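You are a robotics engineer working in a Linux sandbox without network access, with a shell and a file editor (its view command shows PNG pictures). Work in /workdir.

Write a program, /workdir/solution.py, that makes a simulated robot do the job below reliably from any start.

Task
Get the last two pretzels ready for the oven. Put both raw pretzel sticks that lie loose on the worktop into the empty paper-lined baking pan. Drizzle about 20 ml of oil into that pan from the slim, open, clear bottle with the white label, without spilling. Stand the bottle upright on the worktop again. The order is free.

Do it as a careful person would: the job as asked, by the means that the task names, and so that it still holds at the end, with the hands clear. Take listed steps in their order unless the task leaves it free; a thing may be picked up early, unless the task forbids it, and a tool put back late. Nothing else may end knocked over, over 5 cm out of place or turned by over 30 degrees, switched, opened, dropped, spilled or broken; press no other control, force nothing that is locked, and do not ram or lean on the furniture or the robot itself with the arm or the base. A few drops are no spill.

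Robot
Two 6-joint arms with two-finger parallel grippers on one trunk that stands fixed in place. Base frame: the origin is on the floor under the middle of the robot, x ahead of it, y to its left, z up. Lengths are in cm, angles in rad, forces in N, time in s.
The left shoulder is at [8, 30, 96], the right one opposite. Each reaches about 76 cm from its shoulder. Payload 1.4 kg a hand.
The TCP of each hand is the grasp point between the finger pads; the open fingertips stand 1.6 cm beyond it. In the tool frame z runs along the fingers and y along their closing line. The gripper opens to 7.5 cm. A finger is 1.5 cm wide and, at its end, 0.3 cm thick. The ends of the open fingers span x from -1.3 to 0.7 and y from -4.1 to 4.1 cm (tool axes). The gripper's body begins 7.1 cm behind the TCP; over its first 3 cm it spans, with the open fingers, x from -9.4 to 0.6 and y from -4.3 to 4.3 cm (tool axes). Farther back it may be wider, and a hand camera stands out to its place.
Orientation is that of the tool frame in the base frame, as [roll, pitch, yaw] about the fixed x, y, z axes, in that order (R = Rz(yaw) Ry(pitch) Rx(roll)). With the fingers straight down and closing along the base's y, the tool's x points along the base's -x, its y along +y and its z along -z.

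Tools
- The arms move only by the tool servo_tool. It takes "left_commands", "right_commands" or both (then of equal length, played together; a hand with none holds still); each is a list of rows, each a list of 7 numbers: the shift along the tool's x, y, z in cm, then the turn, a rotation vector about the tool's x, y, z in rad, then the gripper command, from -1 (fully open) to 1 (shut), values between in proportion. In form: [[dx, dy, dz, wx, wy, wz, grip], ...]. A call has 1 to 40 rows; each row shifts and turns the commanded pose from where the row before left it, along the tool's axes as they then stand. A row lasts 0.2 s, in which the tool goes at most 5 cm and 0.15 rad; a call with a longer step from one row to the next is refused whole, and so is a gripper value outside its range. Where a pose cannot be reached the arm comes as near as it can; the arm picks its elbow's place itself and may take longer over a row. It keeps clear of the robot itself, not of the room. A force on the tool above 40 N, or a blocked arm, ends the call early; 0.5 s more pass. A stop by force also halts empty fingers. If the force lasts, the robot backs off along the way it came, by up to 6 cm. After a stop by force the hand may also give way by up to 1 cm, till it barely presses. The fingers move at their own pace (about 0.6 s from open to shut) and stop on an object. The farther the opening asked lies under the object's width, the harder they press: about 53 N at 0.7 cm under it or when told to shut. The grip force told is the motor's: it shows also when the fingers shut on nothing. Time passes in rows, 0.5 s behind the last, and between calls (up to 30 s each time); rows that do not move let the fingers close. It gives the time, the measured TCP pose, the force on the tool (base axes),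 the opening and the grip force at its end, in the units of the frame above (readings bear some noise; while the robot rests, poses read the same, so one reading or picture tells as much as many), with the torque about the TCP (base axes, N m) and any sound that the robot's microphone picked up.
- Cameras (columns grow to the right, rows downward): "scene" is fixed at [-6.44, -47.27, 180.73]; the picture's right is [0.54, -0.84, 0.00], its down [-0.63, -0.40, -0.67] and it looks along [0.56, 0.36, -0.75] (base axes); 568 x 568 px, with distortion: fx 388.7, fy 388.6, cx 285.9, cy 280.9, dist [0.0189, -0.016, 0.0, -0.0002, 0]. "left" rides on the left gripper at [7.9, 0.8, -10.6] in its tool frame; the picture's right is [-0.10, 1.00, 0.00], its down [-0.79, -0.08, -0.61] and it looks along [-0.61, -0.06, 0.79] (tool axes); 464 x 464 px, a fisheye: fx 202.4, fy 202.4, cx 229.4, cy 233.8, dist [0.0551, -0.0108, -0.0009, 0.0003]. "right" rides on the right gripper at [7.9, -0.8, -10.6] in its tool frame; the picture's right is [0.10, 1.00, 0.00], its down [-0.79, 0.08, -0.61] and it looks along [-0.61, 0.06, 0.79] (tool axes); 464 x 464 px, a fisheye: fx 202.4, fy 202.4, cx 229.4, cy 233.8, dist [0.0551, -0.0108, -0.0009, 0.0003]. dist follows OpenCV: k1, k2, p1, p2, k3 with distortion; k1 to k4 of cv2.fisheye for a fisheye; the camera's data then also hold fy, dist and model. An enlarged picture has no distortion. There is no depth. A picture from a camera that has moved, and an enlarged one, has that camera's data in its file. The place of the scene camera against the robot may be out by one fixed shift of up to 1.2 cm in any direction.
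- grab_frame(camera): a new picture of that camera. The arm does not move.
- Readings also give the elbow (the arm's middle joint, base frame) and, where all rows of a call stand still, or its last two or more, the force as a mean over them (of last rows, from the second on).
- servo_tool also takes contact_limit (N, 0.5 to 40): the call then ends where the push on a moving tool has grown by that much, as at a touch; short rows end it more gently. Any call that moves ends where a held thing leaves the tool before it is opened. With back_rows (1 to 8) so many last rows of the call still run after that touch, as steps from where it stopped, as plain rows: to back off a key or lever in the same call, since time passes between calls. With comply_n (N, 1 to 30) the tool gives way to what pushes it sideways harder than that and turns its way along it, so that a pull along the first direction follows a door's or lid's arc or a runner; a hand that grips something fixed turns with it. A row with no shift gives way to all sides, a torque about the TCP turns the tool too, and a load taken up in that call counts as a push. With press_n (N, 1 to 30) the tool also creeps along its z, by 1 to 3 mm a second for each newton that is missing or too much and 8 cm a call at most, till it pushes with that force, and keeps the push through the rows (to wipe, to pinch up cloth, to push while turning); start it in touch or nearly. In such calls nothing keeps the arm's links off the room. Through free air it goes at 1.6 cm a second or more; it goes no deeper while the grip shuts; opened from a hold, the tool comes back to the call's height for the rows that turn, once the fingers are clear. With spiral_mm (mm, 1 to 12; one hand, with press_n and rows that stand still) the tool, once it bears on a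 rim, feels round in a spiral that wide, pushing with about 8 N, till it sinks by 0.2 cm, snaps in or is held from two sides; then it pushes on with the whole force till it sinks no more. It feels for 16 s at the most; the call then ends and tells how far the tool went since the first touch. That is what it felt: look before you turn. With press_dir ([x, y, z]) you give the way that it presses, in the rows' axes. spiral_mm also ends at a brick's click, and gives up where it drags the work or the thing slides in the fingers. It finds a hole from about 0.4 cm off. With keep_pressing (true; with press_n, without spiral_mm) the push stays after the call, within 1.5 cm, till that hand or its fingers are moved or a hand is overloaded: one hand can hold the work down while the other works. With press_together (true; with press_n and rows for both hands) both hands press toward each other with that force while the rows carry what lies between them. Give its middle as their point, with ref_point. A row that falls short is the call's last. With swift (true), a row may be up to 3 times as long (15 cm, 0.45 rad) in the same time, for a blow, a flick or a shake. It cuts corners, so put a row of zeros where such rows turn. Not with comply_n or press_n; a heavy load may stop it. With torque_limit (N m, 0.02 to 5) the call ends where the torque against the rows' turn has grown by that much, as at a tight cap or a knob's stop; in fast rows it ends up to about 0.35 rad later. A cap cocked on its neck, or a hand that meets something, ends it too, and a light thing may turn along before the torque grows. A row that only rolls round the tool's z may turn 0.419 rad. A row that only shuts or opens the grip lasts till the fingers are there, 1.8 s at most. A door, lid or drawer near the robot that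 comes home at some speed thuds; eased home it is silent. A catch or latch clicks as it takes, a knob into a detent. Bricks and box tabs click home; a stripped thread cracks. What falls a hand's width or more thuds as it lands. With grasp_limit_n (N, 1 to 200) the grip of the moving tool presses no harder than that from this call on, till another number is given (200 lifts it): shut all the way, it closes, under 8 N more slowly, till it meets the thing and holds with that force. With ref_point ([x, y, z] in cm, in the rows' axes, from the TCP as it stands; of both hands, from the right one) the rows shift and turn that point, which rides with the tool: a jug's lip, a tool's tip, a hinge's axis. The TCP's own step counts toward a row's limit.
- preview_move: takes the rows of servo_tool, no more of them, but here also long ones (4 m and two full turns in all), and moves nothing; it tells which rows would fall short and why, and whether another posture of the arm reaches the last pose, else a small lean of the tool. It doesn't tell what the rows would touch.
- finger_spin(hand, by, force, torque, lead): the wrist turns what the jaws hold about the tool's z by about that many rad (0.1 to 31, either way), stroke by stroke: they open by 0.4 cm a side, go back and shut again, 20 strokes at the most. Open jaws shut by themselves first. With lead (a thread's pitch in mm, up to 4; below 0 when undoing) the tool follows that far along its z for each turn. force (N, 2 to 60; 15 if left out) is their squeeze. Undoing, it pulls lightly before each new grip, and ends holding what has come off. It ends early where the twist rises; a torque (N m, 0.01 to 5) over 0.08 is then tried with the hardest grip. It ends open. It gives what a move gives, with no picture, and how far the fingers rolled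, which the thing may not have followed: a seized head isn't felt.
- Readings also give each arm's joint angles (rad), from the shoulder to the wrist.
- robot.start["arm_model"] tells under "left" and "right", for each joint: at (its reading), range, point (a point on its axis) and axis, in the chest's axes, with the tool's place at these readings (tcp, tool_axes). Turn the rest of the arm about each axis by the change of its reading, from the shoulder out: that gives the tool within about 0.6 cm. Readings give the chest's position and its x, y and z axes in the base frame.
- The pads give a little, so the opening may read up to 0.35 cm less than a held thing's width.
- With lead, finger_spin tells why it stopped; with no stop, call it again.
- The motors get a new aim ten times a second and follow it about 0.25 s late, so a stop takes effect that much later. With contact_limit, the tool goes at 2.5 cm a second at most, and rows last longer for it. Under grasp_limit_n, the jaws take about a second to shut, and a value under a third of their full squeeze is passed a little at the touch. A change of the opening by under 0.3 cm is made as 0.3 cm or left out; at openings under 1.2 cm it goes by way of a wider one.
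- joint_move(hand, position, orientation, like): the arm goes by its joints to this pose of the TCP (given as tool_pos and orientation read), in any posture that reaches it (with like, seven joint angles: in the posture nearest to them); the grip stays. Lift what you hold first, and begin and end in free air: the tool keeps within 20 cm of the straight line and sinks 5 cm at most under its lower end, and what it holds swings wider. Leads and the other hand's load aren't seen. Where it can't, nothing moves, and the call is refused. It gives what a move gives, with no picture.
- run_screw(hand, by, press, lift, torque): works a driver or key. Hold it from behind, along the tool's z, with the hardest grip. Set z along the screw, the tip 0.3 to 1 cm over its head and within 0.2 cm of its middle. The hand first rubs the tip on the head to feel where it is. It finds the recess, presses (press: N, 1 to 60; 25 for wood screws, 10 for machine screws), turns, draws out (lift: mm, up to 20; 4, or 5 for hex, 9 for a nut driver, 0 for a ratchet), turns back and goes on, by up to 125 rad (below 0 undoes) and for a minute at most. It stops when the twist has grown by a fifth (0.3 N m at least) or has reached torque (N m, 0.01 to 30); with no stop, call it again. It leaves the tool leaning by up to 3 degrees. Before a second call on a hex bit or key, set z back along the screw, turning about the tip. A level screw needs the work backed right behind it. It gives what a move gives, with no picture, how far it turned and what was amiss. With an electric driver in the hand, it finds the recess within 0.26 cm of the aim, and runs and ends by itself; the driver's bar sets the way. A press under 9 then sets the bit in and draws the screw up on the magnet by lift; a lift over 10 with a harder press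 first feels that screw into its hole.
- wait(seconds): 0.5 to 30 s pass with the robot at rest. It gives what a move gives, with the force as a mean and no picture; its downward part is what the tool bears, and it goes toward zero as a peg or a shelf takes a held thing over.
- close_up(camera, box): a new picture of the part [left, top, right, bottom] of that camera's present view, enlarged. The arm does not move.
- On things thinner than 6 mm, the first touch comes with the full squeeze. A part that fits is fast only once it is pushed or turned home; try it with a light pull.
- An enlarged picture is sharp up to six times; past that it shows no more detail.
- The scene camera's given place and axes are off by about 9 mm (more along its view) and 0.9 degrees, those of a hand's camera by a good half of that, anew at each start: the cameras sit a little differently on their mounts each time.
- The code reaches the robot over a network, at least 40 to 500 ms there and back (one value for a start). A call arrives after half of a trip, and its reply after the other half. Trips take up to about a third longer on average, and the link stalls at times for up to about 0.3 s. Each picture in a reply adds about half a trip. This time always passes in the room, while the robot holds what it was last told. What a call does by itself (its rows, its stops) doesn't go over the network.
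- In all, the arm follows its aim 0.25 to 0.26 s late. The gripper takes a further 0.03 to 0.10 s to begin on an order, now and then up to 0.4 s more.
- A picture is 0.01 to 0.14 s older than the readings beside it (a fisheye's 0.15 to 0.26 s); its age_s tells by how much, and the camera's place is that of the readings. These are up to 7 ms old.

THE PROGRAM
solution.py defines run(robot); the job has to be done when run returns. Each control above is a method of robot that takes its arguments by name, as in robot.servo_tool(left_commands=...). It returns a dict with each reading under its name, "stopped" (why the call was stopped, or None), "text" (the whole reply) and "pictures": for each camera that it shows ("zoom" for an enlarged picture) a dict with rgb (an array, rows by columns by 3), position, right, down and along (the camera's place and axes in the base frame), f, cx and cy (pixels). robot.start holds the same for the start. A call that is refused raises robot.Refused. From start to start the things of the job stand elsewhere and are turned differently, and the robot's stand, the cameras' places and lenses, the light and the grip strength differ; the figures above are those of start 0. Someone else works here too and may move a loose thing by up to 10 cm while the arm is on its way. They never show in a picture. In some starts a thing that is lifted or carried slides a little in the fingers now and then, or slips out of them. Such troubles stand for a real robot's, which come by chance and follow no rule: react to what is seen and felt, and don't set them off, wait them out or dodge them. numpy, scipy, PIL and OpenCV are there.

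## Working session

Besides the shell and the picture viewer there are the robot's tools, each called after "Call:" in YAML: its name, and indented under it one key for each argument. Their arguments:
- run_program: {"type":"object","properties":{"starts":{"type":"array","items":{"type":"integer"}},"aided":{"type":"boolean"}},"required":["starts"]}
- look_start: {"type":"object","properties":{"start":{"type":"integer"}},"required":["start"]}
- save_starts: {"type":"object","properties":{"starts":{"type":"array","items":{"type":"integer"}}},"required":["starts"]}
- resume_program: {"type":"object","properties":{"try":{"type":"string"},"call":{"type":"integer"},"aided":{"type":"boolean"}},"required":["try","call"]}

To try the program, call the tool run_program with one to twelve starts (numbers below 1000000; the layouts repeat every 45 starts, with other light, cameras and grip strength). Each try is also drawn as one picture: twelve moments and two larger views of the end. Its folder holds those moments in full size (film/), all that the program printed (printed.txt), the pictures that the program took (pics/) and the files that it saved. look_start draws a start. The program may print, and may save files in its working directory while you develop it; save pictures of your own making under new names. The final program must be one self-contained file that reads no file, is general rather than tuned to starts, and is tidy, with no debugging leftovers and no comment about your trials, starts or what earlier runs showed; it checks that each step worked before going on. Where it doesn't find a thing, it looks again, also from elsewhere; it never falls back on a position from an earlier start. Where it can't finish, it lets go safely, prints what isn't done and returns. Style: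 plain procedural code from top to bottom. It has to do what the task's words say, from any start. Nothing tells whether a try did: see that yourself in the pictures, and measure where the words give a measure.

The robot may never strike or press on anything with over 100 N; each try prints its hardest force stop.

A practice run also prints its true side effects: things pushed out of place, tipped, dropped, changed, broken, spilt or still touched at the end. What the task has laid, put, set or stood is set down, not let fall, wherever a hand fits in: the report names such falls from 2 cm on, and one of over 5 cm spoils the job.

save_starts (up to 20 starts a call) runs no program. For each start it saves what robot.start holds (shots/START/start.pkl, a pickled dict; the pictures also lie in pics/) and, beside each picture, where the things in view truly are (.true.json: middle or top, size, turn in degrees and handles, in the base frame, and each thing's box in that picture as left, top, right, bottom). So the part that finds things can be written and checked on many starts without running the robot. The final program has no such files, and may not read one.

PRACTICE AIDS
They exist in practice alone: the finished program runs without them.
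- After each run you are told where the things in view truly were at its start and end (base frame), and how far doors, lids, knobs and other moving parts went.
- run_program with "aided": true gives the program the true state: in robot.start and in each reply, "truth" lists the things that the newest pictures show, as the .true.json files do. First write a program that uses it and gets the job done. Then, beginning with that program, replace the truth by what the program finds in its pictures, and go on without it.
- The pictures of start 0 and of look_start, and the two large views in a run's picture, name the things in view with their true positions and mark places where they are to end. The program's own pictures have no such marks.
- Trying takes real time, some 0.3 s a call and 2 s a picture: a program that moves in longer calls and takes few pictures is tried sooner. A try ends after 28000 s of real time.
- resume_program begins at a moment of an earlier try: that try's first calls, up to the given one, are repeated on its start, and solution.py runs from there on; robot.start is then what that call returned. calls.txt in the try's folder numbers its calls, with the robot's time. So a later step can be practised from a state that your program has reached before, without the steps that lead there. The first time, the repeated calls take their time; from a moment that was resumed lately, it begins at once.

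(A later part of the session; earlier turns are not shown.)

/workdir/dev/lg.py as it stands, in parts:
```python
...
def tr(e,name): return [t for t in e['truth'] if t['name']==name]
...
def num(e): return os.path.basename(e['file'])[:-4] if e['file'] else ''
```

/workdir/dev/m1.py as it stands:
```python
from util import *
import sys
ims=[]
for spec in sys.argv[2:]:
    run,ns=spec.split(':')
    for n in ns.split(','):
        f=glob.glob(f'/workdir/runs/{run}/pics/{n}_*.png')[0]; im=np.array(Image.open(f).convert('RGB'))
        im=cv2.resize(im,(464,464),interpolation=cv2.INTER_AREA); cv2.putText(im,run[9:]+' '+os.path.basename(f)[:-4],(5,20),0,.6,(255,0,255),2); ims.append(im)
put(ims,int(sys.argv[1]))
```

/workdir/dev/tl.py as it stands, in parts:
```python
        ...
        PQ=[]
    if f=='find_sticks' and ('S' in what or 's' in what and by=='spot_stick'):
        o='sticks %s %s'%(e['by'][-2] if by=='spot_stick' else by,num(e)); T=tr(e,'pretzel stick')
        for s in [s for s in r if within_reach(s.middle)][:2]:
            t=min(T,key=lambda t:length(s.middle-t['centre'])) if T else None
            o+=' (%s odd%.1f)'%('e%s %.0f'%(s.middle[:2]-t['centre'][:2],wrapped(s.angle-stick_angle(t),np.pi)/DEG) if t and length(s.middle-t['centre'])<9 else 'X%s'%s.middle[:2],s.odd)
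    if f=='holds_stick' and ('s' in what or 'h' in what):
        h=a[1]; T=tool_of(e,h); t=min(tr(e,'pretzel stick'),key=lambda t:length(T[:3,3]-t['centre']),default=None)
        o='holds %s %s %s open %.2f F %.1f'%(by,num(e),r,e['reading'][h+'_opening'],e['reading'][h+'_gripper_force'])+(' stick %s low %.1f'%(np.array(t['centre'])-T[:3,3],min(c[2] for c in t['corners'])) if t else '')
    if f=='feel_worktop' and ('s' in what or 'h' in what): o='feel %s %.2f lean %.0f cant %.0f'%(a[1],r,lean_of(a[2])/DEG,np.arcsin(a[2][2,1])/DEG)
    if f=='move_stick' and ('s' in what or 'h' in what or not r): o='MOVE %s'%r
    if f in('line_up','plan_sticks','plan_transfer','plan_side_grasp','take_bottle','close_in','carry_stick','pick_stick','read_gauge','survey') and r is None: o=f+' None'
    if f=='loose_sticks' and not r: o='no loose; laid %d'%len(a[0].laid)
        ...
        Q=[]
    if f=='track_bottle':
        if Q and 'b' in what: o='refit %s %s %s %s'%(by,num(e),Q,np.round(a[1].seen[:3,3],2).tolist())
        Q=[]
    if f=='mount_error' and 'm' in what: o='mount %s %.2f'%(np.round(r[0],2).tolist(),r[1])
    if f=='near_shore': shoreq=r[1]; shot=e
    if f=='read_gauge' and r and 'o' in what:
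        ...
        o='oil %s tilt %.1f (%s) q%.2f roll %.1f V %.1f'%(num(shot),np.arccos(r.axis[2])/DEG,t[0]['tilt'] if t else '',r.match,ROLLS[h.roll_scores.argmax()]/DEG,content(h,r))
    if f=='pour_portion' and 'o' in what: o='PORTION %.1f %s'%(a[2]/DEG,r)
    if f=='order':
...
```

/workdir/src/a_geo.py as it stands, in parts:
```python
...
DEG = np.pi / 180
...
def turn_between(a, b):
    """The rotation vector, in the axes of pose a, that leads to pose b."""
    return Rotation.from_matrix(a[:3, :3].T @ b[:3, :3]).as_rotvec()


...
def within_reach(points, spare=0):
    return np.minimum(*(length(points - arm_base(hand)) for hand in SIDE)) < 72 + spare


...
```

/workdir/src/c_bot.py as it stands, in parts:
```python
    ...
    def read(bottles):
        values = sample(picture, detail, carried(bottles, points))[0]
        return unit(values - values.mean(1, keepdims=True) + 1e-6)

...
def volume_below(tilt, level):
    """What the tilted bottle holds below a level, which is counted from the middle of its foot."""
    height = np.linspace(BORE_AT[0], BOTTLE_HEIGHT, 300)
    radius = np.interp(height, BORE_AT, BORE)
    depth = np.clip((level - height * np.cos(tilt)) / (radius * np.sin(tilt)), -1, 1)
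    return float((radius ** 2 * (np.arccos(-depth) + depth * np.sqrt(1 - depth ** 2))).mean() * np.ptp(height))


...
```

Call:
run_program:
  starts: [45,48,50,51,52,64,47,55,56,57,58,59]
  aided: true

```text
start 45: the program ran to its end; ended at 214 s after 135 calls; force stops 0; side effects: none; picture: runs/012_start45/film.png
truly, at the start (base frame, cm): pretzel stick middle [49.2, 5.9, 92.8]; baking pan middle [58.0, -24.7, 92.7], turned 0.0 degrees; pretzel stick middle [58.7, 3.7, 92.9]; oil bottle middle [56.6, -57.0, 102.1], turned 109.0 degrees; worktop top [74.0, -74.0, 91.8], turned -90.0 degrees; parchment sheet middle [57.4, -24.1, 92.7], its own corners [[44.1, -44.4, 94.0], [70.9, -44.1, 93.9], [70.8, -4.0, 94.0], [44.0, -4.0, 94.6]], 99% lying open; gap cover strip middle [65.1, 20.2, 91.2], turned -90.0 degrees; cutlery drawer middle [62.5, -52.2, 77.0], slid to 0.0 (shut 0.0, open 40.0); utensil drawer middle [62.4, -4.4, 77.0], slid to 0.0 (shut 0.0, open 40.0); oven door middle [39.9, 59.6, 57.2], turned to -0.0 degrees (shut 0.0, open 88.0); oil bottle cap middle [57.0, -65.0, 92.5], turned -90.0 degrees
truly, at the end (base frame, cm): pretzel stick middle [59.0, -38.3, 93.4]; baking pan middle [58.0, -24.7, 92.7], turned 0.0 degrees; pretzel stick middle [58.8, -28.3, 93.4]; oil bottle middle [57.3, -57.2, 102.1], turned 109.0 degrees; worktop top [74.0, -74.0, 91.8], turned -90.0 degrees; parchment sheet middle [57.4, -24.0, 92.7], its own corners [[44.0, -44.1, 94.2], [70.7, -44.1, 93.9], [70.9, -4.0, 94.0], [44.1, -3.8, 94.6]], 99% lying open
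truly, parts that move: cutlery drawer slides from 0 (shut) to 400 (open) mm: 0 at the start, 0 to 0 on the way, 0 at the end; utensil drawer slides from 0 (shut) to 400 (open) mm: 0 at the start, 0 to 0 on the way, 0 at the end; oven door turns from 0 (shut) to 88 (open) degrees: -0 at the start, -0 to -0 on the way, -0 at the end; baking soda box flap turns from 0 (shut) to 170 (open) degrees: 84 at the start, 84 to 84 on the way, 84 at the end; right front burner knob turns from 0 (shut) to 290 (open) degrees: 0 at the start, 0 to 0 on the way, 0 at the end; corn starch box flap turns from 0 (shut) to 170 (open) degrees: 100 at the start, 100 to 100 on the way, 100 at the end
Sticks laid in the pan: 2. Oil poured: 19.9 ml.
real 1324 s

start 48: the program ran to its end; ended at 199 s after 140 calls; force stops 0; side effects: none; picture: runs/012_start48/film.png
truly, at the start (base frame, cm): pretzel stick middle [44.2, 10.9, 92.8]; baking pan middle [56.0, -18.0, 92.7], turned -90.0 degrees; pretzel stick middle [53.7, 8.7, 92.9]; oil bottle middle [57.0, -41.0, 102.1], turned -51.0 degrees; gap cover strip middle [60.1, 25.2, 91.2], turned -90.0 degrees; cutlery drawer middle [57.5, -47.2, 77.0], slid to 0.0 (shut 0.0, open 40.0); parchment sheet middle [56.6, -17.4, 92.7], its own corners [[36.3, -4.1, 94.0], [36.5, -30.8, 93.9], [76.7, -30.9, 94.0], [76.7, -4.1, 94.6]], 99% lying open
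truly, at the end (base frame, cm): pretzel stick middle [59.0, -13.0, 93.4]; baking pan middle [56.0, -18.0, 92.7], turned -90.0 degrees; pretzel stick middle [45.0, -17.4, 93.4]; oil bottle middle [57.9, -41.1, 102.1], turned -51.0 degrees; worktop top [69.0, -69.0, 91.8], turned -90.0 degrees; parchment sheet middle [50.2, -15.9, 93.4], its own corners [[32.5, 0.6, 95.5], [29.3, -25.8, 98.1], [67.6, -32.6, 93.9], [72.6, -6.3, 92.8]], 97% lying open; hood light switch middle [53.6, 44.1, 151.4], turned to 10.0 degrees (shut -10.0, open 10.0); gap cover strip middle [60.1, 25.2, 91.2], turned -90.0 degrees
truly, parts that move: cutlery drawer slides from 0 (shut) to 400 (open) mm: 0 at the start, 0 to 0 on the way, 0 at the end; utensil drawer slides from 0 (shut) to 400 (open) mm: 0 at the start, 0 to 0 on the way, 0 at the end; corn starch box flap turns from 0 (shut) to 170 (open) degrees: 100 at the start, 100 to 100 on the way, 100 at the end; baking soda box flap turns from 0 (shut) to 170 (open) degrees: 84 at the start, 84 to 84 on the way, 84 at the end; hood light switch turns from -10 (shut) to 10 (open) degrees: 10 at the start, 10 to 10 on the way, 10 at the end
Sticks laid in the pan: 2. Oil poured: 18.7 ml.
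real 1325 s

start 50: the program ran to its end; ended at 174 s after 118 calls; force stops 0; side effects: none; picture: runs/012_start50/film.png
truly, at the start (base frame, cm): pretzel stick middle [49.2, 5.9, 92.8]; baking pan middle [61.0, -23.0, 92.7], turned -90.0 degrees; pretzel stick middle [58.7, 3.7, 92.9]; oil bottle middle [51.9, -55.0, 102.1], turned 135.0 degrees; parchment sheet middle [61.6, -22.4, 92.7], its own corners [[41.3, -9.1, 94.0], [41.5, -35.8, 93.9], [81.7, -35.9, 94.0], [81.7, -9.1, 94.6]], 99% lying open; gap cover strip middle [65.1, 20.2, 91.2], turned -90.0 degrees; cutlery drawer middle [62.5, -52.2, 77.0], slid to 0.0 (shut 0.0, open 40.0); utensil drawer middle [62.4, -4.4, 77.0], slid to 0.0 (shut 0.0, open 40.0); oven door middle [39.9, 59.6, 57.2], turned to -0.0 degrees (shut 0.0, open 88.0); oil bottle cap middle [57.0, -65.0, 92.5], turned -90.0 degrees
truly, at the end (base frame, cm): pretzel stick middle [56.4, -18.2, 93.4]; baking pan middle [61.0, -23.0, 92.7], turned -90.0 degrees; pretzel stick middle [58.4, -30.2, 93.5]; oil bottle middle [52.5, -55.3, 102.1], turned 136.0 degrees
truly, parts that move: cutlery drawer slides from 0 (shut) to 400 (open) mm: 0 at the start, 0 to 0 on the way, 0 at the end; utensil drawer slides from 0 (shut) to 400 (open) mm: 0 at the start, 0 to 0 on the way, 0 at the end; oven door turns from 0 (shut) to 88 (open) degrees: -0 at the start, -0 to -0 on the way, -0 at the end; baking soda box flap turns from 0 (shut) to 170 (open) degrees: 84 at the start, 84 to 84 on the way, 84 at the end; corn starch box flap turns from 0 (shut) to 170 (open) degrees: 100 at the start, 100 to 100 on the way, 100 at the end
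Sticks laid in the pan: 2. Oil poured: 20.4 ml.
real 967 s

start 51: the program ran to its end; ended at 200 s after 136 calls; force stops 0; side effects: none; picture: runs/012_start51/film.png
truly, at the start (base frame, cm): pretzel stick middle [49.2, 15.9, 92.8]; baking pan middle [61.0, -13.0, 92.7], turned -90.0 degrees; pretzel stick middle [58.7, 13.7, 92.9]; oil bottle middle [44.9, -33.0, 102.1], turned -19.0 degrees; worktop top [74.0, -64.0, 91.8], turned -90.0 degrees; parchment sheet middle [61.6, -12.4, 92.7], its own corners [[41.3, 0.9, 94.0], [41.5, -25.8, 93.9], [81.7, -25.9, 94.0], [81.7, 0.9, 94.6]], 99% lying open; gap cover strip middle [65.1, 30.2, 91.2], turned -90.0 degrees; cutlery drawer middle [62.5, -42.2, 77.0], slid to 0.0 (shut 0.0, open 40.0); oil bottle cap middle [57.0, -55.0, 92.5], turned -90.0 degrees; utensil drawer middle [62.4, 5.6, 77.0], slid to 0.0 (shut 0.0, open 40.0)
truly, at the end (base frame, cm): pretzel stick middle [50.6, -13.0, 93.6]; baking pan middle [61.0, -13.0, 92.7], turned -90.0 degrees; pretzel stick middle [60.6, -9.9, 93.5]; oil bottle middle [45.6, -33.1, 102.1], turned -18.0 degrees; worktop top [74.0, -64.0, 91.8], turned -90.0 degrees
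truly, parts that move: cutlery drawer slides from 0 (shut) to 400 (open) mm: 0 at the start, 0 to 0 on the way, 0 at the end; utensil drawer slides from 0 (shut) to 400 (open) mm: 0 at the start, 0 to 0 on the way, 0 at the end; corn starch box flap turns from 0 (shut) to 170 (open) degrees: 100 at the start, 100 to 100 on the way, 100 at the end; baking soda box flap turns from 0 (shut) to 170 (open) degrees: 84 at the start, 84 to 84 on the way, 84 at the end
Sticks laid in the pan: 2. Oil poured: 20.4 ml.
real 1333 s

start 52: the program ran to its end; ended at 213 s after 141 calls; force stops 0; side effects: none; picture: runs/012_start52/film.png
truly, at the start (base frame, cm): pretzel stick middle [49.2, 5.9, 92.8]; baking pan middle [59.2, -28.2, 92.7], turned -91.0 degrees; pretzel stick middle [58.7, 3.7, 92.9]; oil bottle middle [50.8, -56.9, 102.1], turned -54.0 degrees; parchment sheet middle [59.8, -27.7, 92.7], its own corners [[39.7, -13.9, 93.9], [39.5, -40.6, 94.0], [79.5, -41.5, 94.0], [80.3, -14.8, 94.6]], 100% lying open; gap cover strip middle [65.1, 20.2, 91.2], turned -90.0 degrees; cutlery drawer middle [62.5, -52.2, 77.0], slid to 0.0 (shut 0.0, open 40.0); oil bottle cap middle [57.0, -65.0, 92.5], turned -90.0 degrees; oven door middle [39.9, 59.6, 57.2], turned to -0.0 degrees (shut 0.0, open 88.0)
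truly, at the end (base frame, cm): pretzel stick middle [56.2, -35.3, 93.5]; baking pan middle [59.2, -28.2, 92.7], turned -91.0 degrees; pretzel stick middle [62.5, -25.9, 93.4]; oil bottle middle [51.5, -57.4, 102.1], turned -54.0 degrees; parchment sheet middle [55.4, -25.1, 93.2], its own corners [[39.3, -6.9, 95.1], [33.0, -32.8, 96.8], [71.3, -43.2, 93.8], [78.4, -17.5, 93.6]], 100% lying open
truly, parts that move: cutlery drawer slides from 0 (shut) to 400 (open) mm: 0 at the start, 0 to 0 on the way, 0 at the end; oven door turns from 0 (shut) to 88 (open) degrees: -0 at the start, -0 to -0 on the way, -0 at the end; utensil drawer slides from 0 (shut) to 400 (open) mm: 0 at the start, 0 to 0 on the way, 0 at the end; baking soda box flap turns from 0 (shut) to 170 (open) degrees: 84 at the start, 84 to 84 on the way, 84 at the end; corn starch box flap turns from 0 (shut) to 170 (open) degrees: 100 at the start, 100 to 100 on the way, 100 at the end
Sticks laid in the pan: 2. Oil poured: 20.4 ml.
real 1458 s

start 64: the program ran to its end; ended at 365 s after 233 calls; force stops 0; side effects: none; picture: runs/012_start64/film.png
truly, at the start (base frame, cm): pretzel stick middle [30.6, 46.0, 92.8]; baking pan middle [58.8, 29.7, 92.7], turned -56.0 degrees; pretzel stick middle [38.9, 51.2, 92.9]; oil bottle middle [72.1, 0.4, 102.1], turned -33.0 degrees; worktop top [104.7, 7.1, 91.8], turned -45.0 degrees; gap cover strip middle [31.7, 67.4, 91.2], turned -45.0 degrees; utensil drawer middle [47.2, 48.1, 77.0], slid to 0.0 (shut 0.0, open 40.0); parchment sheet middle [59.0, 30.5, 92.7], its own corners [[34.7, 30.2, 93.9], [49.9, 8.2, 94.0], [83.1, 30.5, 94.0], [68.4, 52.8, 94.5]], 100% lying open
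truly, at the end (base frame, cm): pretzel stick middle [62.7, 32.8, 93.4]; baking pan middle [58.8, 29.7, 92.7], turned -56.0 degrees; pretzel stick middle [54.3, 24.9, 93.4]; oil bottle middle [72.3, 0.8, 102.1], turned -30.0 degrees; worktop top [104.7, 7.1, 91.8], turned -45.0 degrees; parchment sheet middle [58.1, 27.0, 93.1], its own corners [[33.8, 25.8, 94.8], [50.2, 4.8, 97.1], [82.2, 27.8, 94.0], [66.8, 49.7, 92.7]], 97% lying open
truly, parts that move: utensil drawer slides from 0 (shut) to 400 (open) mm: 0 at the start, 0 to 0 on the way, 0 at the end; corn starch box flap turns from 0 (shut) to 170 (open) degrees: 100 at the start, 100 to 100 on the way, 100 at the end; right front burner knob turns from 0 (shut) to 290 (open) degrees: 0 at the start, 0 to 0 on the way, 0 at the end; cutlery drawer slides from 0 (shut) to 400 (open) mm: 0 at the start, 0 to 0 on the way, 0 at the end; baking soda box flap turns from 0 (shut) to 170 (open) degrees: 84 at the start, 84 to 84 on the way, 84 at the end; right rear burner knob turns from 0 (shut) to 290 (open) degrees: 0 at the start, 0 to 0 on the way, 0 at the end; hood light switch turns from -10 (shut) to 10 (open) degrees: 10 at the start, 10 to 10 on the way, 10 at the end
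Sticks laid in the pan: 1. Oil poured: 18.9 ml.
Not done: 1 of the two sticks could not be laid in the pan.
real 1784 s

start 47: the program ran to its end; ended at 258 s after 148 calls; force stops 0; side effects: none; picture: runs/012_start47/film.png
truly, at the start (base frame, cm): pretzel stick middle [39.2, 25.9, 92.8]; baking pan middle [46.7, -5.0, 92.7], turned -97.0 degrees; pretzel stick middle [48.7, 23.7, 92.9]; oil bottle middle [48.8, -36.7, 102.1], turned 169.0 degrees; worktop top [64.0, -54.0, 91.8], turned -90.0 degrees; oil bottle cap middle [47.0, -45.0, 92.5], turned -90.0 degrees; gap cover strip middle [55.1, 40.2, 91.2], turned -90.0 degrees; utensil drawer middle [52.4, 15.6, 77.0], slid to 0.0 (shut 0.0, open 40.0); pastry brush middle [60.0, -47.0, 92.4], turned -86.0 degrees; parchment sheet middle [47.4, -4.5, 92.7], its own corners [[28.8, 11.3, 93.9], [25.8, -15.3, 93.9], [65.6, -20.4, 94.0], [69.0, 6.2, 94.6]], 100% lying open; cutlery drawer middle [52.5, -32.2, 77.0], slid to 0.0 (shut 0.0, open 40.0)
truly, at the end (base frame, cm): pretzel stick middle [39.4, -4.4, 93.4]; baking pan middle [46.7, -5.0, 92.7], turned -97.0 degrees; pretzel stick middle [57.3, -2.1, 93.4]; oil bottle middle [49.6, -36.6, 102.1], turned 169.0 degrees; worktop top [64.0, -54.0, 91.8], turned -90.0 degrees; oil bottle cap middle [47.0, -45.0, 92.5], turned -90.0 degrees; parchment sheet middle [44.7, -6.9, 93.4], its own corners [[26.0, 7.7, 96.3], [29.3, -18.3, 101.5], [63.8, -21.5, 94.0], [65.6, 5.0, 92.8]], 90% lying open; gap cover strip middle [55.1, 40.2, 91.2], turned -90.0 degrees
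truly, parts that move: utensil drawer slides from 0 (shut) to 400 (open) mm: 0 at the start, 0 to 0 on the way, 0 at the end; cutlery drawer slides from 0 (shut) to 400 (open) mm: 0 at the start, 0 to 0 on the way, 0 at the end; corn starch box flap turns from 0 (shut) to 170 (open) degrees: 100 at the start, 100 to 100 on the way, 100 at the end; baking soda box flap turns from 0 (shut) to 170 (open) degrees: 84 at the start, 84 to 84 on the way, 84 at the end
Sticks laid in the pan: 2. Oil poured: 23.4 ml.
real 1775 s

start 55: the program ran to its end; ended at 321 s after 225 calls; force stops 0; side effects: none; picture: runs/012_start55/film.png
truly, at the start (base frame, cm): pretzel stick middle [44.2, 15.9, 92.8]; baking pan middle [56.0, -13.0, 92.7], turned -90.0 degrees; pretzel stick middle [53.7, 13.7, 92.9]; oil bottle middle [57.2, -37.8, 102.1], turned 81.0 degrees; worktop top [69.0, -64.0, 91.8], turned -90.0 degrees; oil bottle cap middle [52.0, -55.0, 92.5], turned -90.0 degrees; gap cover strip middle [60.1, 30.2, 91.2], turned -90.0 degrees; cutlery drawer middle [57.5, -42.2, 77.0], slid to 0.0 (shut 0.0, open 40.0); utensil drawer middle [57.4, 5.6, 77.0], slid to 0.0 (shut 0.0, open 40.0); parchment sheet middle [56.6, -12.4, 92.7], its own corners [[36.3, 0.9, 94.0], [36.5, -25.8, 93.9], [76.7, -25.9, 94.0], [76.7, 0.9, 94.6]], 99% lying open; pastry brush middle [65.0, -57.0, 92.4], turned -86.0 degrees; ramekin middle [71.0, -40.0, 94.1], turned -90.0 degrees
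truly, at the end (base frame, cm): pretzel stick middle [61.3, -17.7, 93.4]; baking pan middle [56.0, -13.0, 92.7], turned -90.0 degrees; pretzel stick middle [46.8, -13.4, 93.4]; oil bottle middle [58.8, -38.1, 102.1], turned 81.0 degrees; worktop top [69.0, -64.0, 91.8], turned -90.0 degrees; gap cover strip middle [60.1, 30.2, 91.2], turned -90.0 degrees; parchment sheet middle [55.2, -11.6, 92.9], its own corners [[36.1, 3.3, 95.1], [34.7, -23.4, 95.4], [74.2, -26.5, 93.8], [76.1, 0.2, 94.4]], 98% lying open; oil bottle cap middle [52.0, -55.0, 92.5], turned -90.0 degrees
truly, parts that move: cutlery drawer slides from 0 (shut) to 400 (open) mm: 0 at the start, 0 to 0 on the way, 0 at the end; utensil drawer slides from 0 (shut) to 400 (open) mm: 0 at the start, 0 to 0 on the way, 0 at the end; corn starch box flap turns from 0 (shut) to 170 (open) degrees: 100 at the start, 100 to 100 on the way, 100 at the end; baking soda box flap turns from 0 (shut) to 170 (open) degrees: 84 at the start, 84 to 84 on the way, 84 at the end
Sticks laid in the pan: 2. Oil poured: 32.8 ml.
real 1106 s

start 56: the program ran to its end; ended at 169 s after 122 calls; force stops 0; side effects: oil bottle tipped; spilled 13 ml or g; something was spilt; picture: runs/012_start56/film.png
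truly, at the start (base frame, cm): pretzel stick middle [39.2, 25.9, 92.8]; baking pan middle [47.6, -1.6, 92.7], turned -100.0 degrees; pretzel stick middle [48.7, 23.7, 92.9]; oil bottle middle [52.1, -33.2, 102.1], turned 21.0 degrees; oil bottle cap middle [47.0, -45.0, 92.5], turned -90.0 degrees; gap cover strip middle [55.1, 40.2, 91.2], turned -90.0 degrees; utensil drawer middle [52.4, 15.6, 77.0], slid to 0.0 (shut 0.0, open 40.0); parchment sheet middle [48.3, -1.1, 92.7], its own corners [[30.7, 15.5, 94.1], [26.2, -10.8, 93.9], [65.7, -17.8, 94.0], [70.4, 8.5, 94.6]], 100% lying open; pastry brush middle [60.0, -47.0, 92.4], turned -86.0 degrees; cutlery drawer middle [52.5, -32.2, 77.0], slid to 0.0 (shut 0.0, open 40.0)
truly, at the end (base frame, cm): pretzel stick middle [38.9, 0.1, 93.4]; baking pan middle [47.6, -1.6, 92.7], turned -100.0 degrees; pretzel stick middle [47.1, -4.5, 93.4]; oil bottle middle [55.1, -45.3, 94.8], turned 13.0 degrees; worktop top [64.0, -54.0, 91.8], turned -90.0 degrees; oil bottle cap middle [47.0, -45.0, 92.5], turned -90.0 degrees; parchment sheet middle [44.8, -5.0, 93.3], its own corners [[25.7, 8.9, 96.6], [24.1, -17.1, 94.7], [64.3, -19.4, 93.7], [65.7, 7.3, 92.7]], 95% lying open; gap cover strip middle [55.1, 40.2, 91.2], turned -90.0 degrees
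truly, parts that move: utensil drawer slides from 0 (shut) to 400 (open) mm: 0 at the start, 0 to 0 on the way, 0 at the end; cutlery drawer slides from 0 (shut) to 400 (open) mm: 0 at the start, 0 to 0 on the way, 0 at the end; baking soda box flap turns from 0 (shut) to 170 (open) degrees: 84 at the start, 84 to 84 on the way, 84 at the end; corn starch box flap turns from 0 (shut) to 170 (open) degrees: 100 at the start, 100 to 100 on the way, 100 at the end; hood light switch turns from -10 (shut) to 10 (open) degrees: 10 at the start, 10 to 10 on the way, 10 at the end
Sticks laid in the pan: 2. Oil poured: 0.0 ml.
Not done: about 20 ml of oil are still missing.
real 621 s

start 57: the program ran to its end; ended at 180 s after 130 calls; force stops 0; side effects: none; picture: runs/012_start57/film.png
truly, at the start (base frame, cm): pretzel stick middle [44.2, 20.9, 92.8]; baking pan middle [56.0, -8.0, 92.7], turned -90.0 degrees; pretzel stick middle [53.7, 18.7, 92.9]; oil bottle middle [56.5, -37.5, 102.1], turned -86.0 degrees; worktop top [69.0, -59.0, 91.8], turned -90.0 degrees; oil bottle cap middle [52.0, -50.0, 92.5], turned -90.0 degrees; cutlery drawer middle [57.5, -37.2, 77.0], slid to 0.0 (shut 0.0, open 40.0); gap cover strip middle [60.1, 35.2, 91.2], turned -90.0 degrees; utensil drawer middle [57.4, 10.6, 77.0], slid to 0.0 (shut 0.0, open 40.0); pastry brush middle [65.0, -52.0, 92.4], turned -86.0 degrees; parchment sheet middle [56.6, -7.4, 92.7], its own corners [[36.3, 5.9, 94.0], [36.5, -20.8, 93.9], [76.7, -20.9, 94.0], [76.7, 5.9, 94.6]], 99% lying open; ramekin middle [71.0, -35.0, 94.1], turned -90.0 degrees
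truly, at the end (base frame, cm): pretzel stick middle [59.7, -1.2, 93.3]; baking pan middle [56.0, -8.0, 92.7], turned -90.0 degrees; pretzel stick middle [50.1, -8.5, 93.4]; oil bottle middle [56.5, -37.5, 102.1], turned -86.0 degrees; worktop top [69.0, -59.0, 91.8], turned -90.0 degrees; oil bottle cap middle [52.0, -50.0, 92.5], turned -90.0 degrees; parchment sheet middle [51.8, -7.2, 93.0], its own corners [[33.3, 8.7, 94.8], [30.8, -17.8, 96.9], [70.0, -23.1, 94.0], [73.8, 3.3, 92.7]], 99% lying open; gap cover strip middle [60.1, 35.2, 91.2], turned -90.0 degrees
truly, parts that move: cutlery drawer slides from 0 (shut) to 400 (open) mm: 0 at the start, 0 to 0 on the way, 0 at the end; utensil drawer slides from 0 (shut) to 400 (open) mm: 0 at the start, 0 to 0 on the way, 0 at the end; right front burner knob turns from 0 (shut) to 290 (open) degrees: 0 at the start, 0 to 0 on the way, 0 at the end; baking soda box flap turns from 0 (shut) to 170 (open) degrees: 84 at the start, 84 to 84 on the way, 84 at the end; corn starch box flap turns from 0 (shut) to 170 (open) degrees: 100 at the start, 100 to 100 on the way, 100 at the end
Sticks laid in the pan: 2. Oil poured: 0.0 ml.
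Not done: about 20 ml of oil are still missing.
real 565 s

start 58: the program ran to its end; ended at 190 s after 132 calls; force stops 0; side effects: none; picture: runs/012_start58/film.png
truly, at the start (base frame, cm): pretzel stick middle [39.2, 25.9, 92.8]; baking pan middle [51.0, -3.0, 92.7], turned -90.0 degrees; pretzel stick middle [48.7, 23.7, 92.9]; oil bottle middle [42.6, -32.0, 102.1], turned 3.0 degrees; worktop top [64.0, -54.0, 91.8], turned -90.0 degrees; oil bottle cap middle [47.0, -45.0, 92.5], turned -90.0 degrees; gap cover strip middle [55.1, 40.2, 91.2], turned -90.0 degrees; utensil drawer middle [52.4, 15.6, 77.0], slid to 0.0 (shut 0.0, open 40.0); pastry brush middle [60.0, -47.0, 92.4], turned -86.0 degrees; parchment sheet middle [51.6, -2.4, 92.7], its own corners [[31.3, 10.9, 94.0], [31.5, -15.8, 93.9], [71.7, -15.9, 94.0], [71.7, 10.9, 94.6]], 99% lying open; cutlery drawer middle [52.5, -32.2, 77.0], slid to 0.0 (shut 0.0, open 40.0)
truly, at the end (base frame, cm): pretzel stick middle [40.9, -2.8, 93.3]; baking pan middle [51.0, -3.0, 92.7], turned -90.0 degrees; pretzel stick middle [57.5, 2.4, 93.5]; oil bottle middle [42.6, -32.0, 102.1], turned 3.0 degrees; worktop top [64.0, -54.0, 91.8], turned -90.0 degrees; oil bottle cap middle [47.0, -45.0, 92.5], turned -90.0 degrees; gap cover strip middle [55.1, 40.2, 91.2], turned -90.0 degrees; parchment sheet middle [50.9, -3.2, 92.7], its own corners [[30.9, 10.4, 94.2], [30.6, -16.3, 93.7], [71.1, -16.7, 93.6], [71.0, 10.1, 94.4]], 99% lying open
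truly, parts that move: utensil drawer slides from 0 (shut) to 400 (open) mm: 0 at the start, 0 to 0 on the way, 0 at the end; cutlery drawer slides from 0 (shut) to 400 (open) mm: 0 at the start, 0 to 0 on the way, 0 at the end; corn starch box flap turns from 0 (shut) to 170 (open) degrees: 100 at the start, 100 to 100 on the way, 100 at the end; right front burner knob turns from 0 (shut) to 290 (open) degrees: 0 at the start, 0 to 0 on the way, 0 at the end; baking soda box flap turns from 0 (shut) to 170 (open) degrees: 84 at the start, 84 to 84 on the way, 84 at the end
Sticks laid in the pan: 2. Oil poured: 0.0 ml.
Not done: about 20 ml of oil are still missing.
real 601 s

start 59: the program ran to its end; ended at 217 s after 134 calls; force stops 0; side effects: none; picture: runs/012_start59/film.png
truly, at the start (base frame, cm): pretzel stick middle [49.2, 5.9, 92.8]; baking pan middle [58.4, -26.8, 92.7], turned 84.0 degrees; pretzel stick middle [58.7, 3.7, 92.9]; oil bottle middle [58.3, -58.3, 102.1], turned -106.0 degrees; worktop top [74.0, -74.0, 91.8], turned -90.0 degrees; gap cover strip middle [65.1, 20.2, 91.2], turned -90.0 degrees; oil bottle cap middle [57.0, -65.0, 92.5], turned -90.0 degrees; parchment sheet middle [57.7, -27.3, 92.7], its own corners [[76.5, -42.8, 93.9], [79.1, -16.2, 94.0], [39.3, -11.7, 94.0], [36.3, -38.3, 94.6]], 100% lying open
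truly, at the end (base frame, cm): pretzel stick middle [62.5, -37.0, 93.6]; baking pan middle [58.4, -26.8, 92.7], turned 84.0 degrees; pretzel stick middle [57.4, -23.7, 93.5]; oil bottle middle [59.0, -58.8, 102.1], turned -106.0 degrees; worktop top [74.0, -74.0, 91.8], turned -90.0 degrees; parchment sheet middle [57.0, -26.0, 92.7], its own corners [[75.0, -42.2, 93.7], [79.0, -16.1, 93.8], [39.0, -9.7, 94.1], [35.7, -36.3, 95.0]], 100% lying open
truly, parts that move: utensil drawer slides from 0 (shut) to 400 (open) mm: 0 at the start, 0 to 0 on the way, 0 at the end; baking soda box flap turns from 0 (shut) to 170 (open) degrees: 84 at the start, 84 to 84 on the way, 84 at the end; corn starch box flap turns from 0 (shut) to 170 (open) degrees: 100 at the start, 100 to 100 on the way, 100 at the end; cutlery drawer slides from 0 (shut) to 400 (open) mm: 0 at the start, 0 to 0 on the way, 0 at the end; linen drawer slides from 0 (shut) to 400 (open) mm: 0 at the start, 0 to 0 on the way, 0 at the end
Sticks laid in the pan: 2. Oil poured: 19.2 ml.
real 1498 s
```

```bash
cd /workdir && python3 - <<'E'
s=open('dev/tl.py').read()
s=s.replace("if f=='find_sticks' and","if f=='find_dough' and").replace("[s for s in r if within_reach(s.middle)][:2]","sorted([s for s in r if within_reach(s.middle)],key=lambda s:s.odd)[:2]")
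i=s.index("    if f=='holds_stick'"); j=s.index("    if f=='feel_worktop'"); s=s[:i]+s[j:]
i=s.index("    if f=='track_bottle':"); j=s.index("    if f=='mount_error'")
s=s[:i]+"""    if f=='take_bottle':
        if r and 'b' in what: o='TAKEN %s %s box %s'%(r.hand,Q,r.box)
        Q=[]
    if f=='follow_label' and r is not None and ('b' in what or 'o' in what): o='SLID %s %s %s'%(num(e),np.round((np.linalg.inv(a[1])@r)[:3,3],2).tolist(),turn_between(a[1],r)/DEG)
    if f=='follow_label' and r is None and e['cpu']>0.3: o='LOST '+num(e)
    if f=='plumb_line' and 'o' in what: o='plumb %s support %.1f'%(r[0][:2]/DEG,r[1])
    if f=='find_vertical' and 'o' in what: o='misread %.1f side %d'%(a[1].misread/DEG,a[1].spout.side)
"""+s[j:]
i=s.index("    if f=='near_shore'"); j=s.index("    if f=='pour_portion'")
s=s[:i]+"""    if f=='oil_level' and 'o' in what:
        t=tr(e,'oil bottle'); tilt=np.arccos(a[2]@a[3])
        o='oil %s tilt %.1f (%s) q%.2f V %.1f'%(num(e),tilt/DEG,t[0]['tilt'] if t else '',r[1],volume_below(tilt,r[0]))
"""+s[j:]
s=s.replace(",'read_gauge','survey')",",'survey')")
open('dev/tl.py','w').write(s)
E
export OMP_NUM_THREADS=1; python3 dev/tl.py '012_start5[678]' bo 60 400
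```

```text
== 012_start56
 55  96.0 no loose; laid 2
 62  99.1 sight locate_bottle 071_right  q [0.52, 0.6, 0.45, 0.25, 0.24]
 68 109.0 sight close_in 081_right  q [0.41, 0.39]
 69 111.7 close_in None
 69 111.7 take_bottle None
 76 115.1 sight locate_bottle 087_right  q [0.34, 0.21, 0.3]
 83 128.2 sight close_in 099_right  q [0.44, 0.37]
 84 131.2 close_in None
 84 131.2 take_bottle None
 91 135.5 sight locate_bottle 105_right  q [0.44, 0.22, 0.14]
 94 135.5 sight locate_bottle 106_left  q [0.2, 0.36, 0.23]
101 145.5 sight locate_bottle 116_right  q [0.27, 0.27, 0.32]
103 145.5 sight locate_bottle 117_left  q [0.31, 0.3]
110 153.6 sight locate_bottle 125_right  q [0.35, 0.34, 0.35]
113 153.6 sight locate_bottle 126_left  q [0.38, 0.24, 0.24]
120 161.3 sight locate_bottle 136_right  q [0.2, 0.22, 0.21]
121 161.3 plan_side_grasp None
121 161.3 take_bottle None
== 012_start57
 51  87.2 STOP ['carry_stick', 'ferry', 'persist'] stopped in row 29 (left hand): the held thing left the tool; the comma
 59  96.1 MOVE False
 63 101.0 no loose; laid 2
 70 103.2 sight locate_bottle 081_right  q [0.58, 0.32, 0.35, 0.37, 0.59, 0.35, 0.27, 0.21]
 76 113.2 sight close_in 091_right  q [0.35, 0.34]
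 77 115.8 close_in None
 77 115.8 take_bottle None
 87 126.9 sight close_in 104_right  q [0.35, 0.36]
 88 129.4 close_in None
 88 129.4 take_bottle None
 99 141.2 sight close_in 116_right  q [0.35, 0.39, 0.35]
100 144.5 close_in None
100 144.5 take_bottle None
107 147.8 sight locate_bottle 122_right  q [0.33, 0.3, 0.27]
107 147.8 sight locate_bottle 123_left  q []
117 161.3 sight close_in 135_right  q [0.31, 0.35]
118 164.0 close_in None
118 164.0 take_bottle None
128 174.7 sight close_in 147_right  q [0.36, 0.36]
129 177.4 close_in None
129 177.4 take_bottle None
== 012_start58
 44  84.6 STOP ['carry_stick', 'ferry', 'persist'] stopped in row 22 (left hand): the held thing left the tool; the comma
 56  99.3 no loose; laid 2
 67 110.5 sight close_in 079_right  q [0.4, 0.39, 0.24]
 68 114.5 close_in None
 68 114.5 take_bottle None
 79 125.2 sight close_in 093_right  q [0.4, 0.28, 0.29]
 80 129.2 close_in None
 80 129.2 take_bottle None
 87 131.8 sight locate_bottle 100_right  q [0.18, 0.21, 0.22]
 94 142.7 sight close_in 110_right  q [0.35, 0.44, 0.28]
 95 146.4 close_in None
 95 146.4 take_bottle None
106 156.3 sight close_in 123_right  q [0.37, 0.39, 0.31]
107 160.4 close_in None
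107 160.4 take_bottle None
118 170.0 sight close_in 136_right  q [0.4, 0.36, 0.36]
119 174.3 close_in None
119 174.3 take_bottle None
130 184.0 sight close_in 149_right  q [0.38, 0.4, 0.27]
131 187.9 close_in None
131 187.9 take_bottle None
```

```bash
cd /workdir && ls runs/012_start56/pics/*.png | sed 's/.*\///;s/.png//' | tail -42 | tr '\n' ' '; python3 dev/m1.py 4 012_start56:071,072,081,082,087,099,089 012_start57:081,091,104,116 012_start58:079,093,110,123 2>&1 | tail -1
```

```text
089_scene 090_zoom 091_zoom 092_zoom 093_zoom 094_zoom 099_right 100_zoom 101_zoom 105_right 106_left 107_scene 108_zoom 109_zoom 110_zoom 111_zoom 112_zoom 113_zoom 116_right 117_left 118_scene 119_zoom 120_zoom 121_zoom 122_zoom 123_zoom 125_right 126_left 128_scene 129_zoom 130_zoom 131_zoom 132_zoom 133_zoom 134_zoom 136_right 137_left 138_scene 139_zoom 140_zoom 141_zoom 142_zoom 
```

```bash
cd /workdir && python3 dev/m1.py 4 012_start56:071,072,081,082,083,087,099,089 012_start57:081,091,092,116 012_start58:079,080,110,123 2>&1 | tail -1
```

```text
(no output)
```

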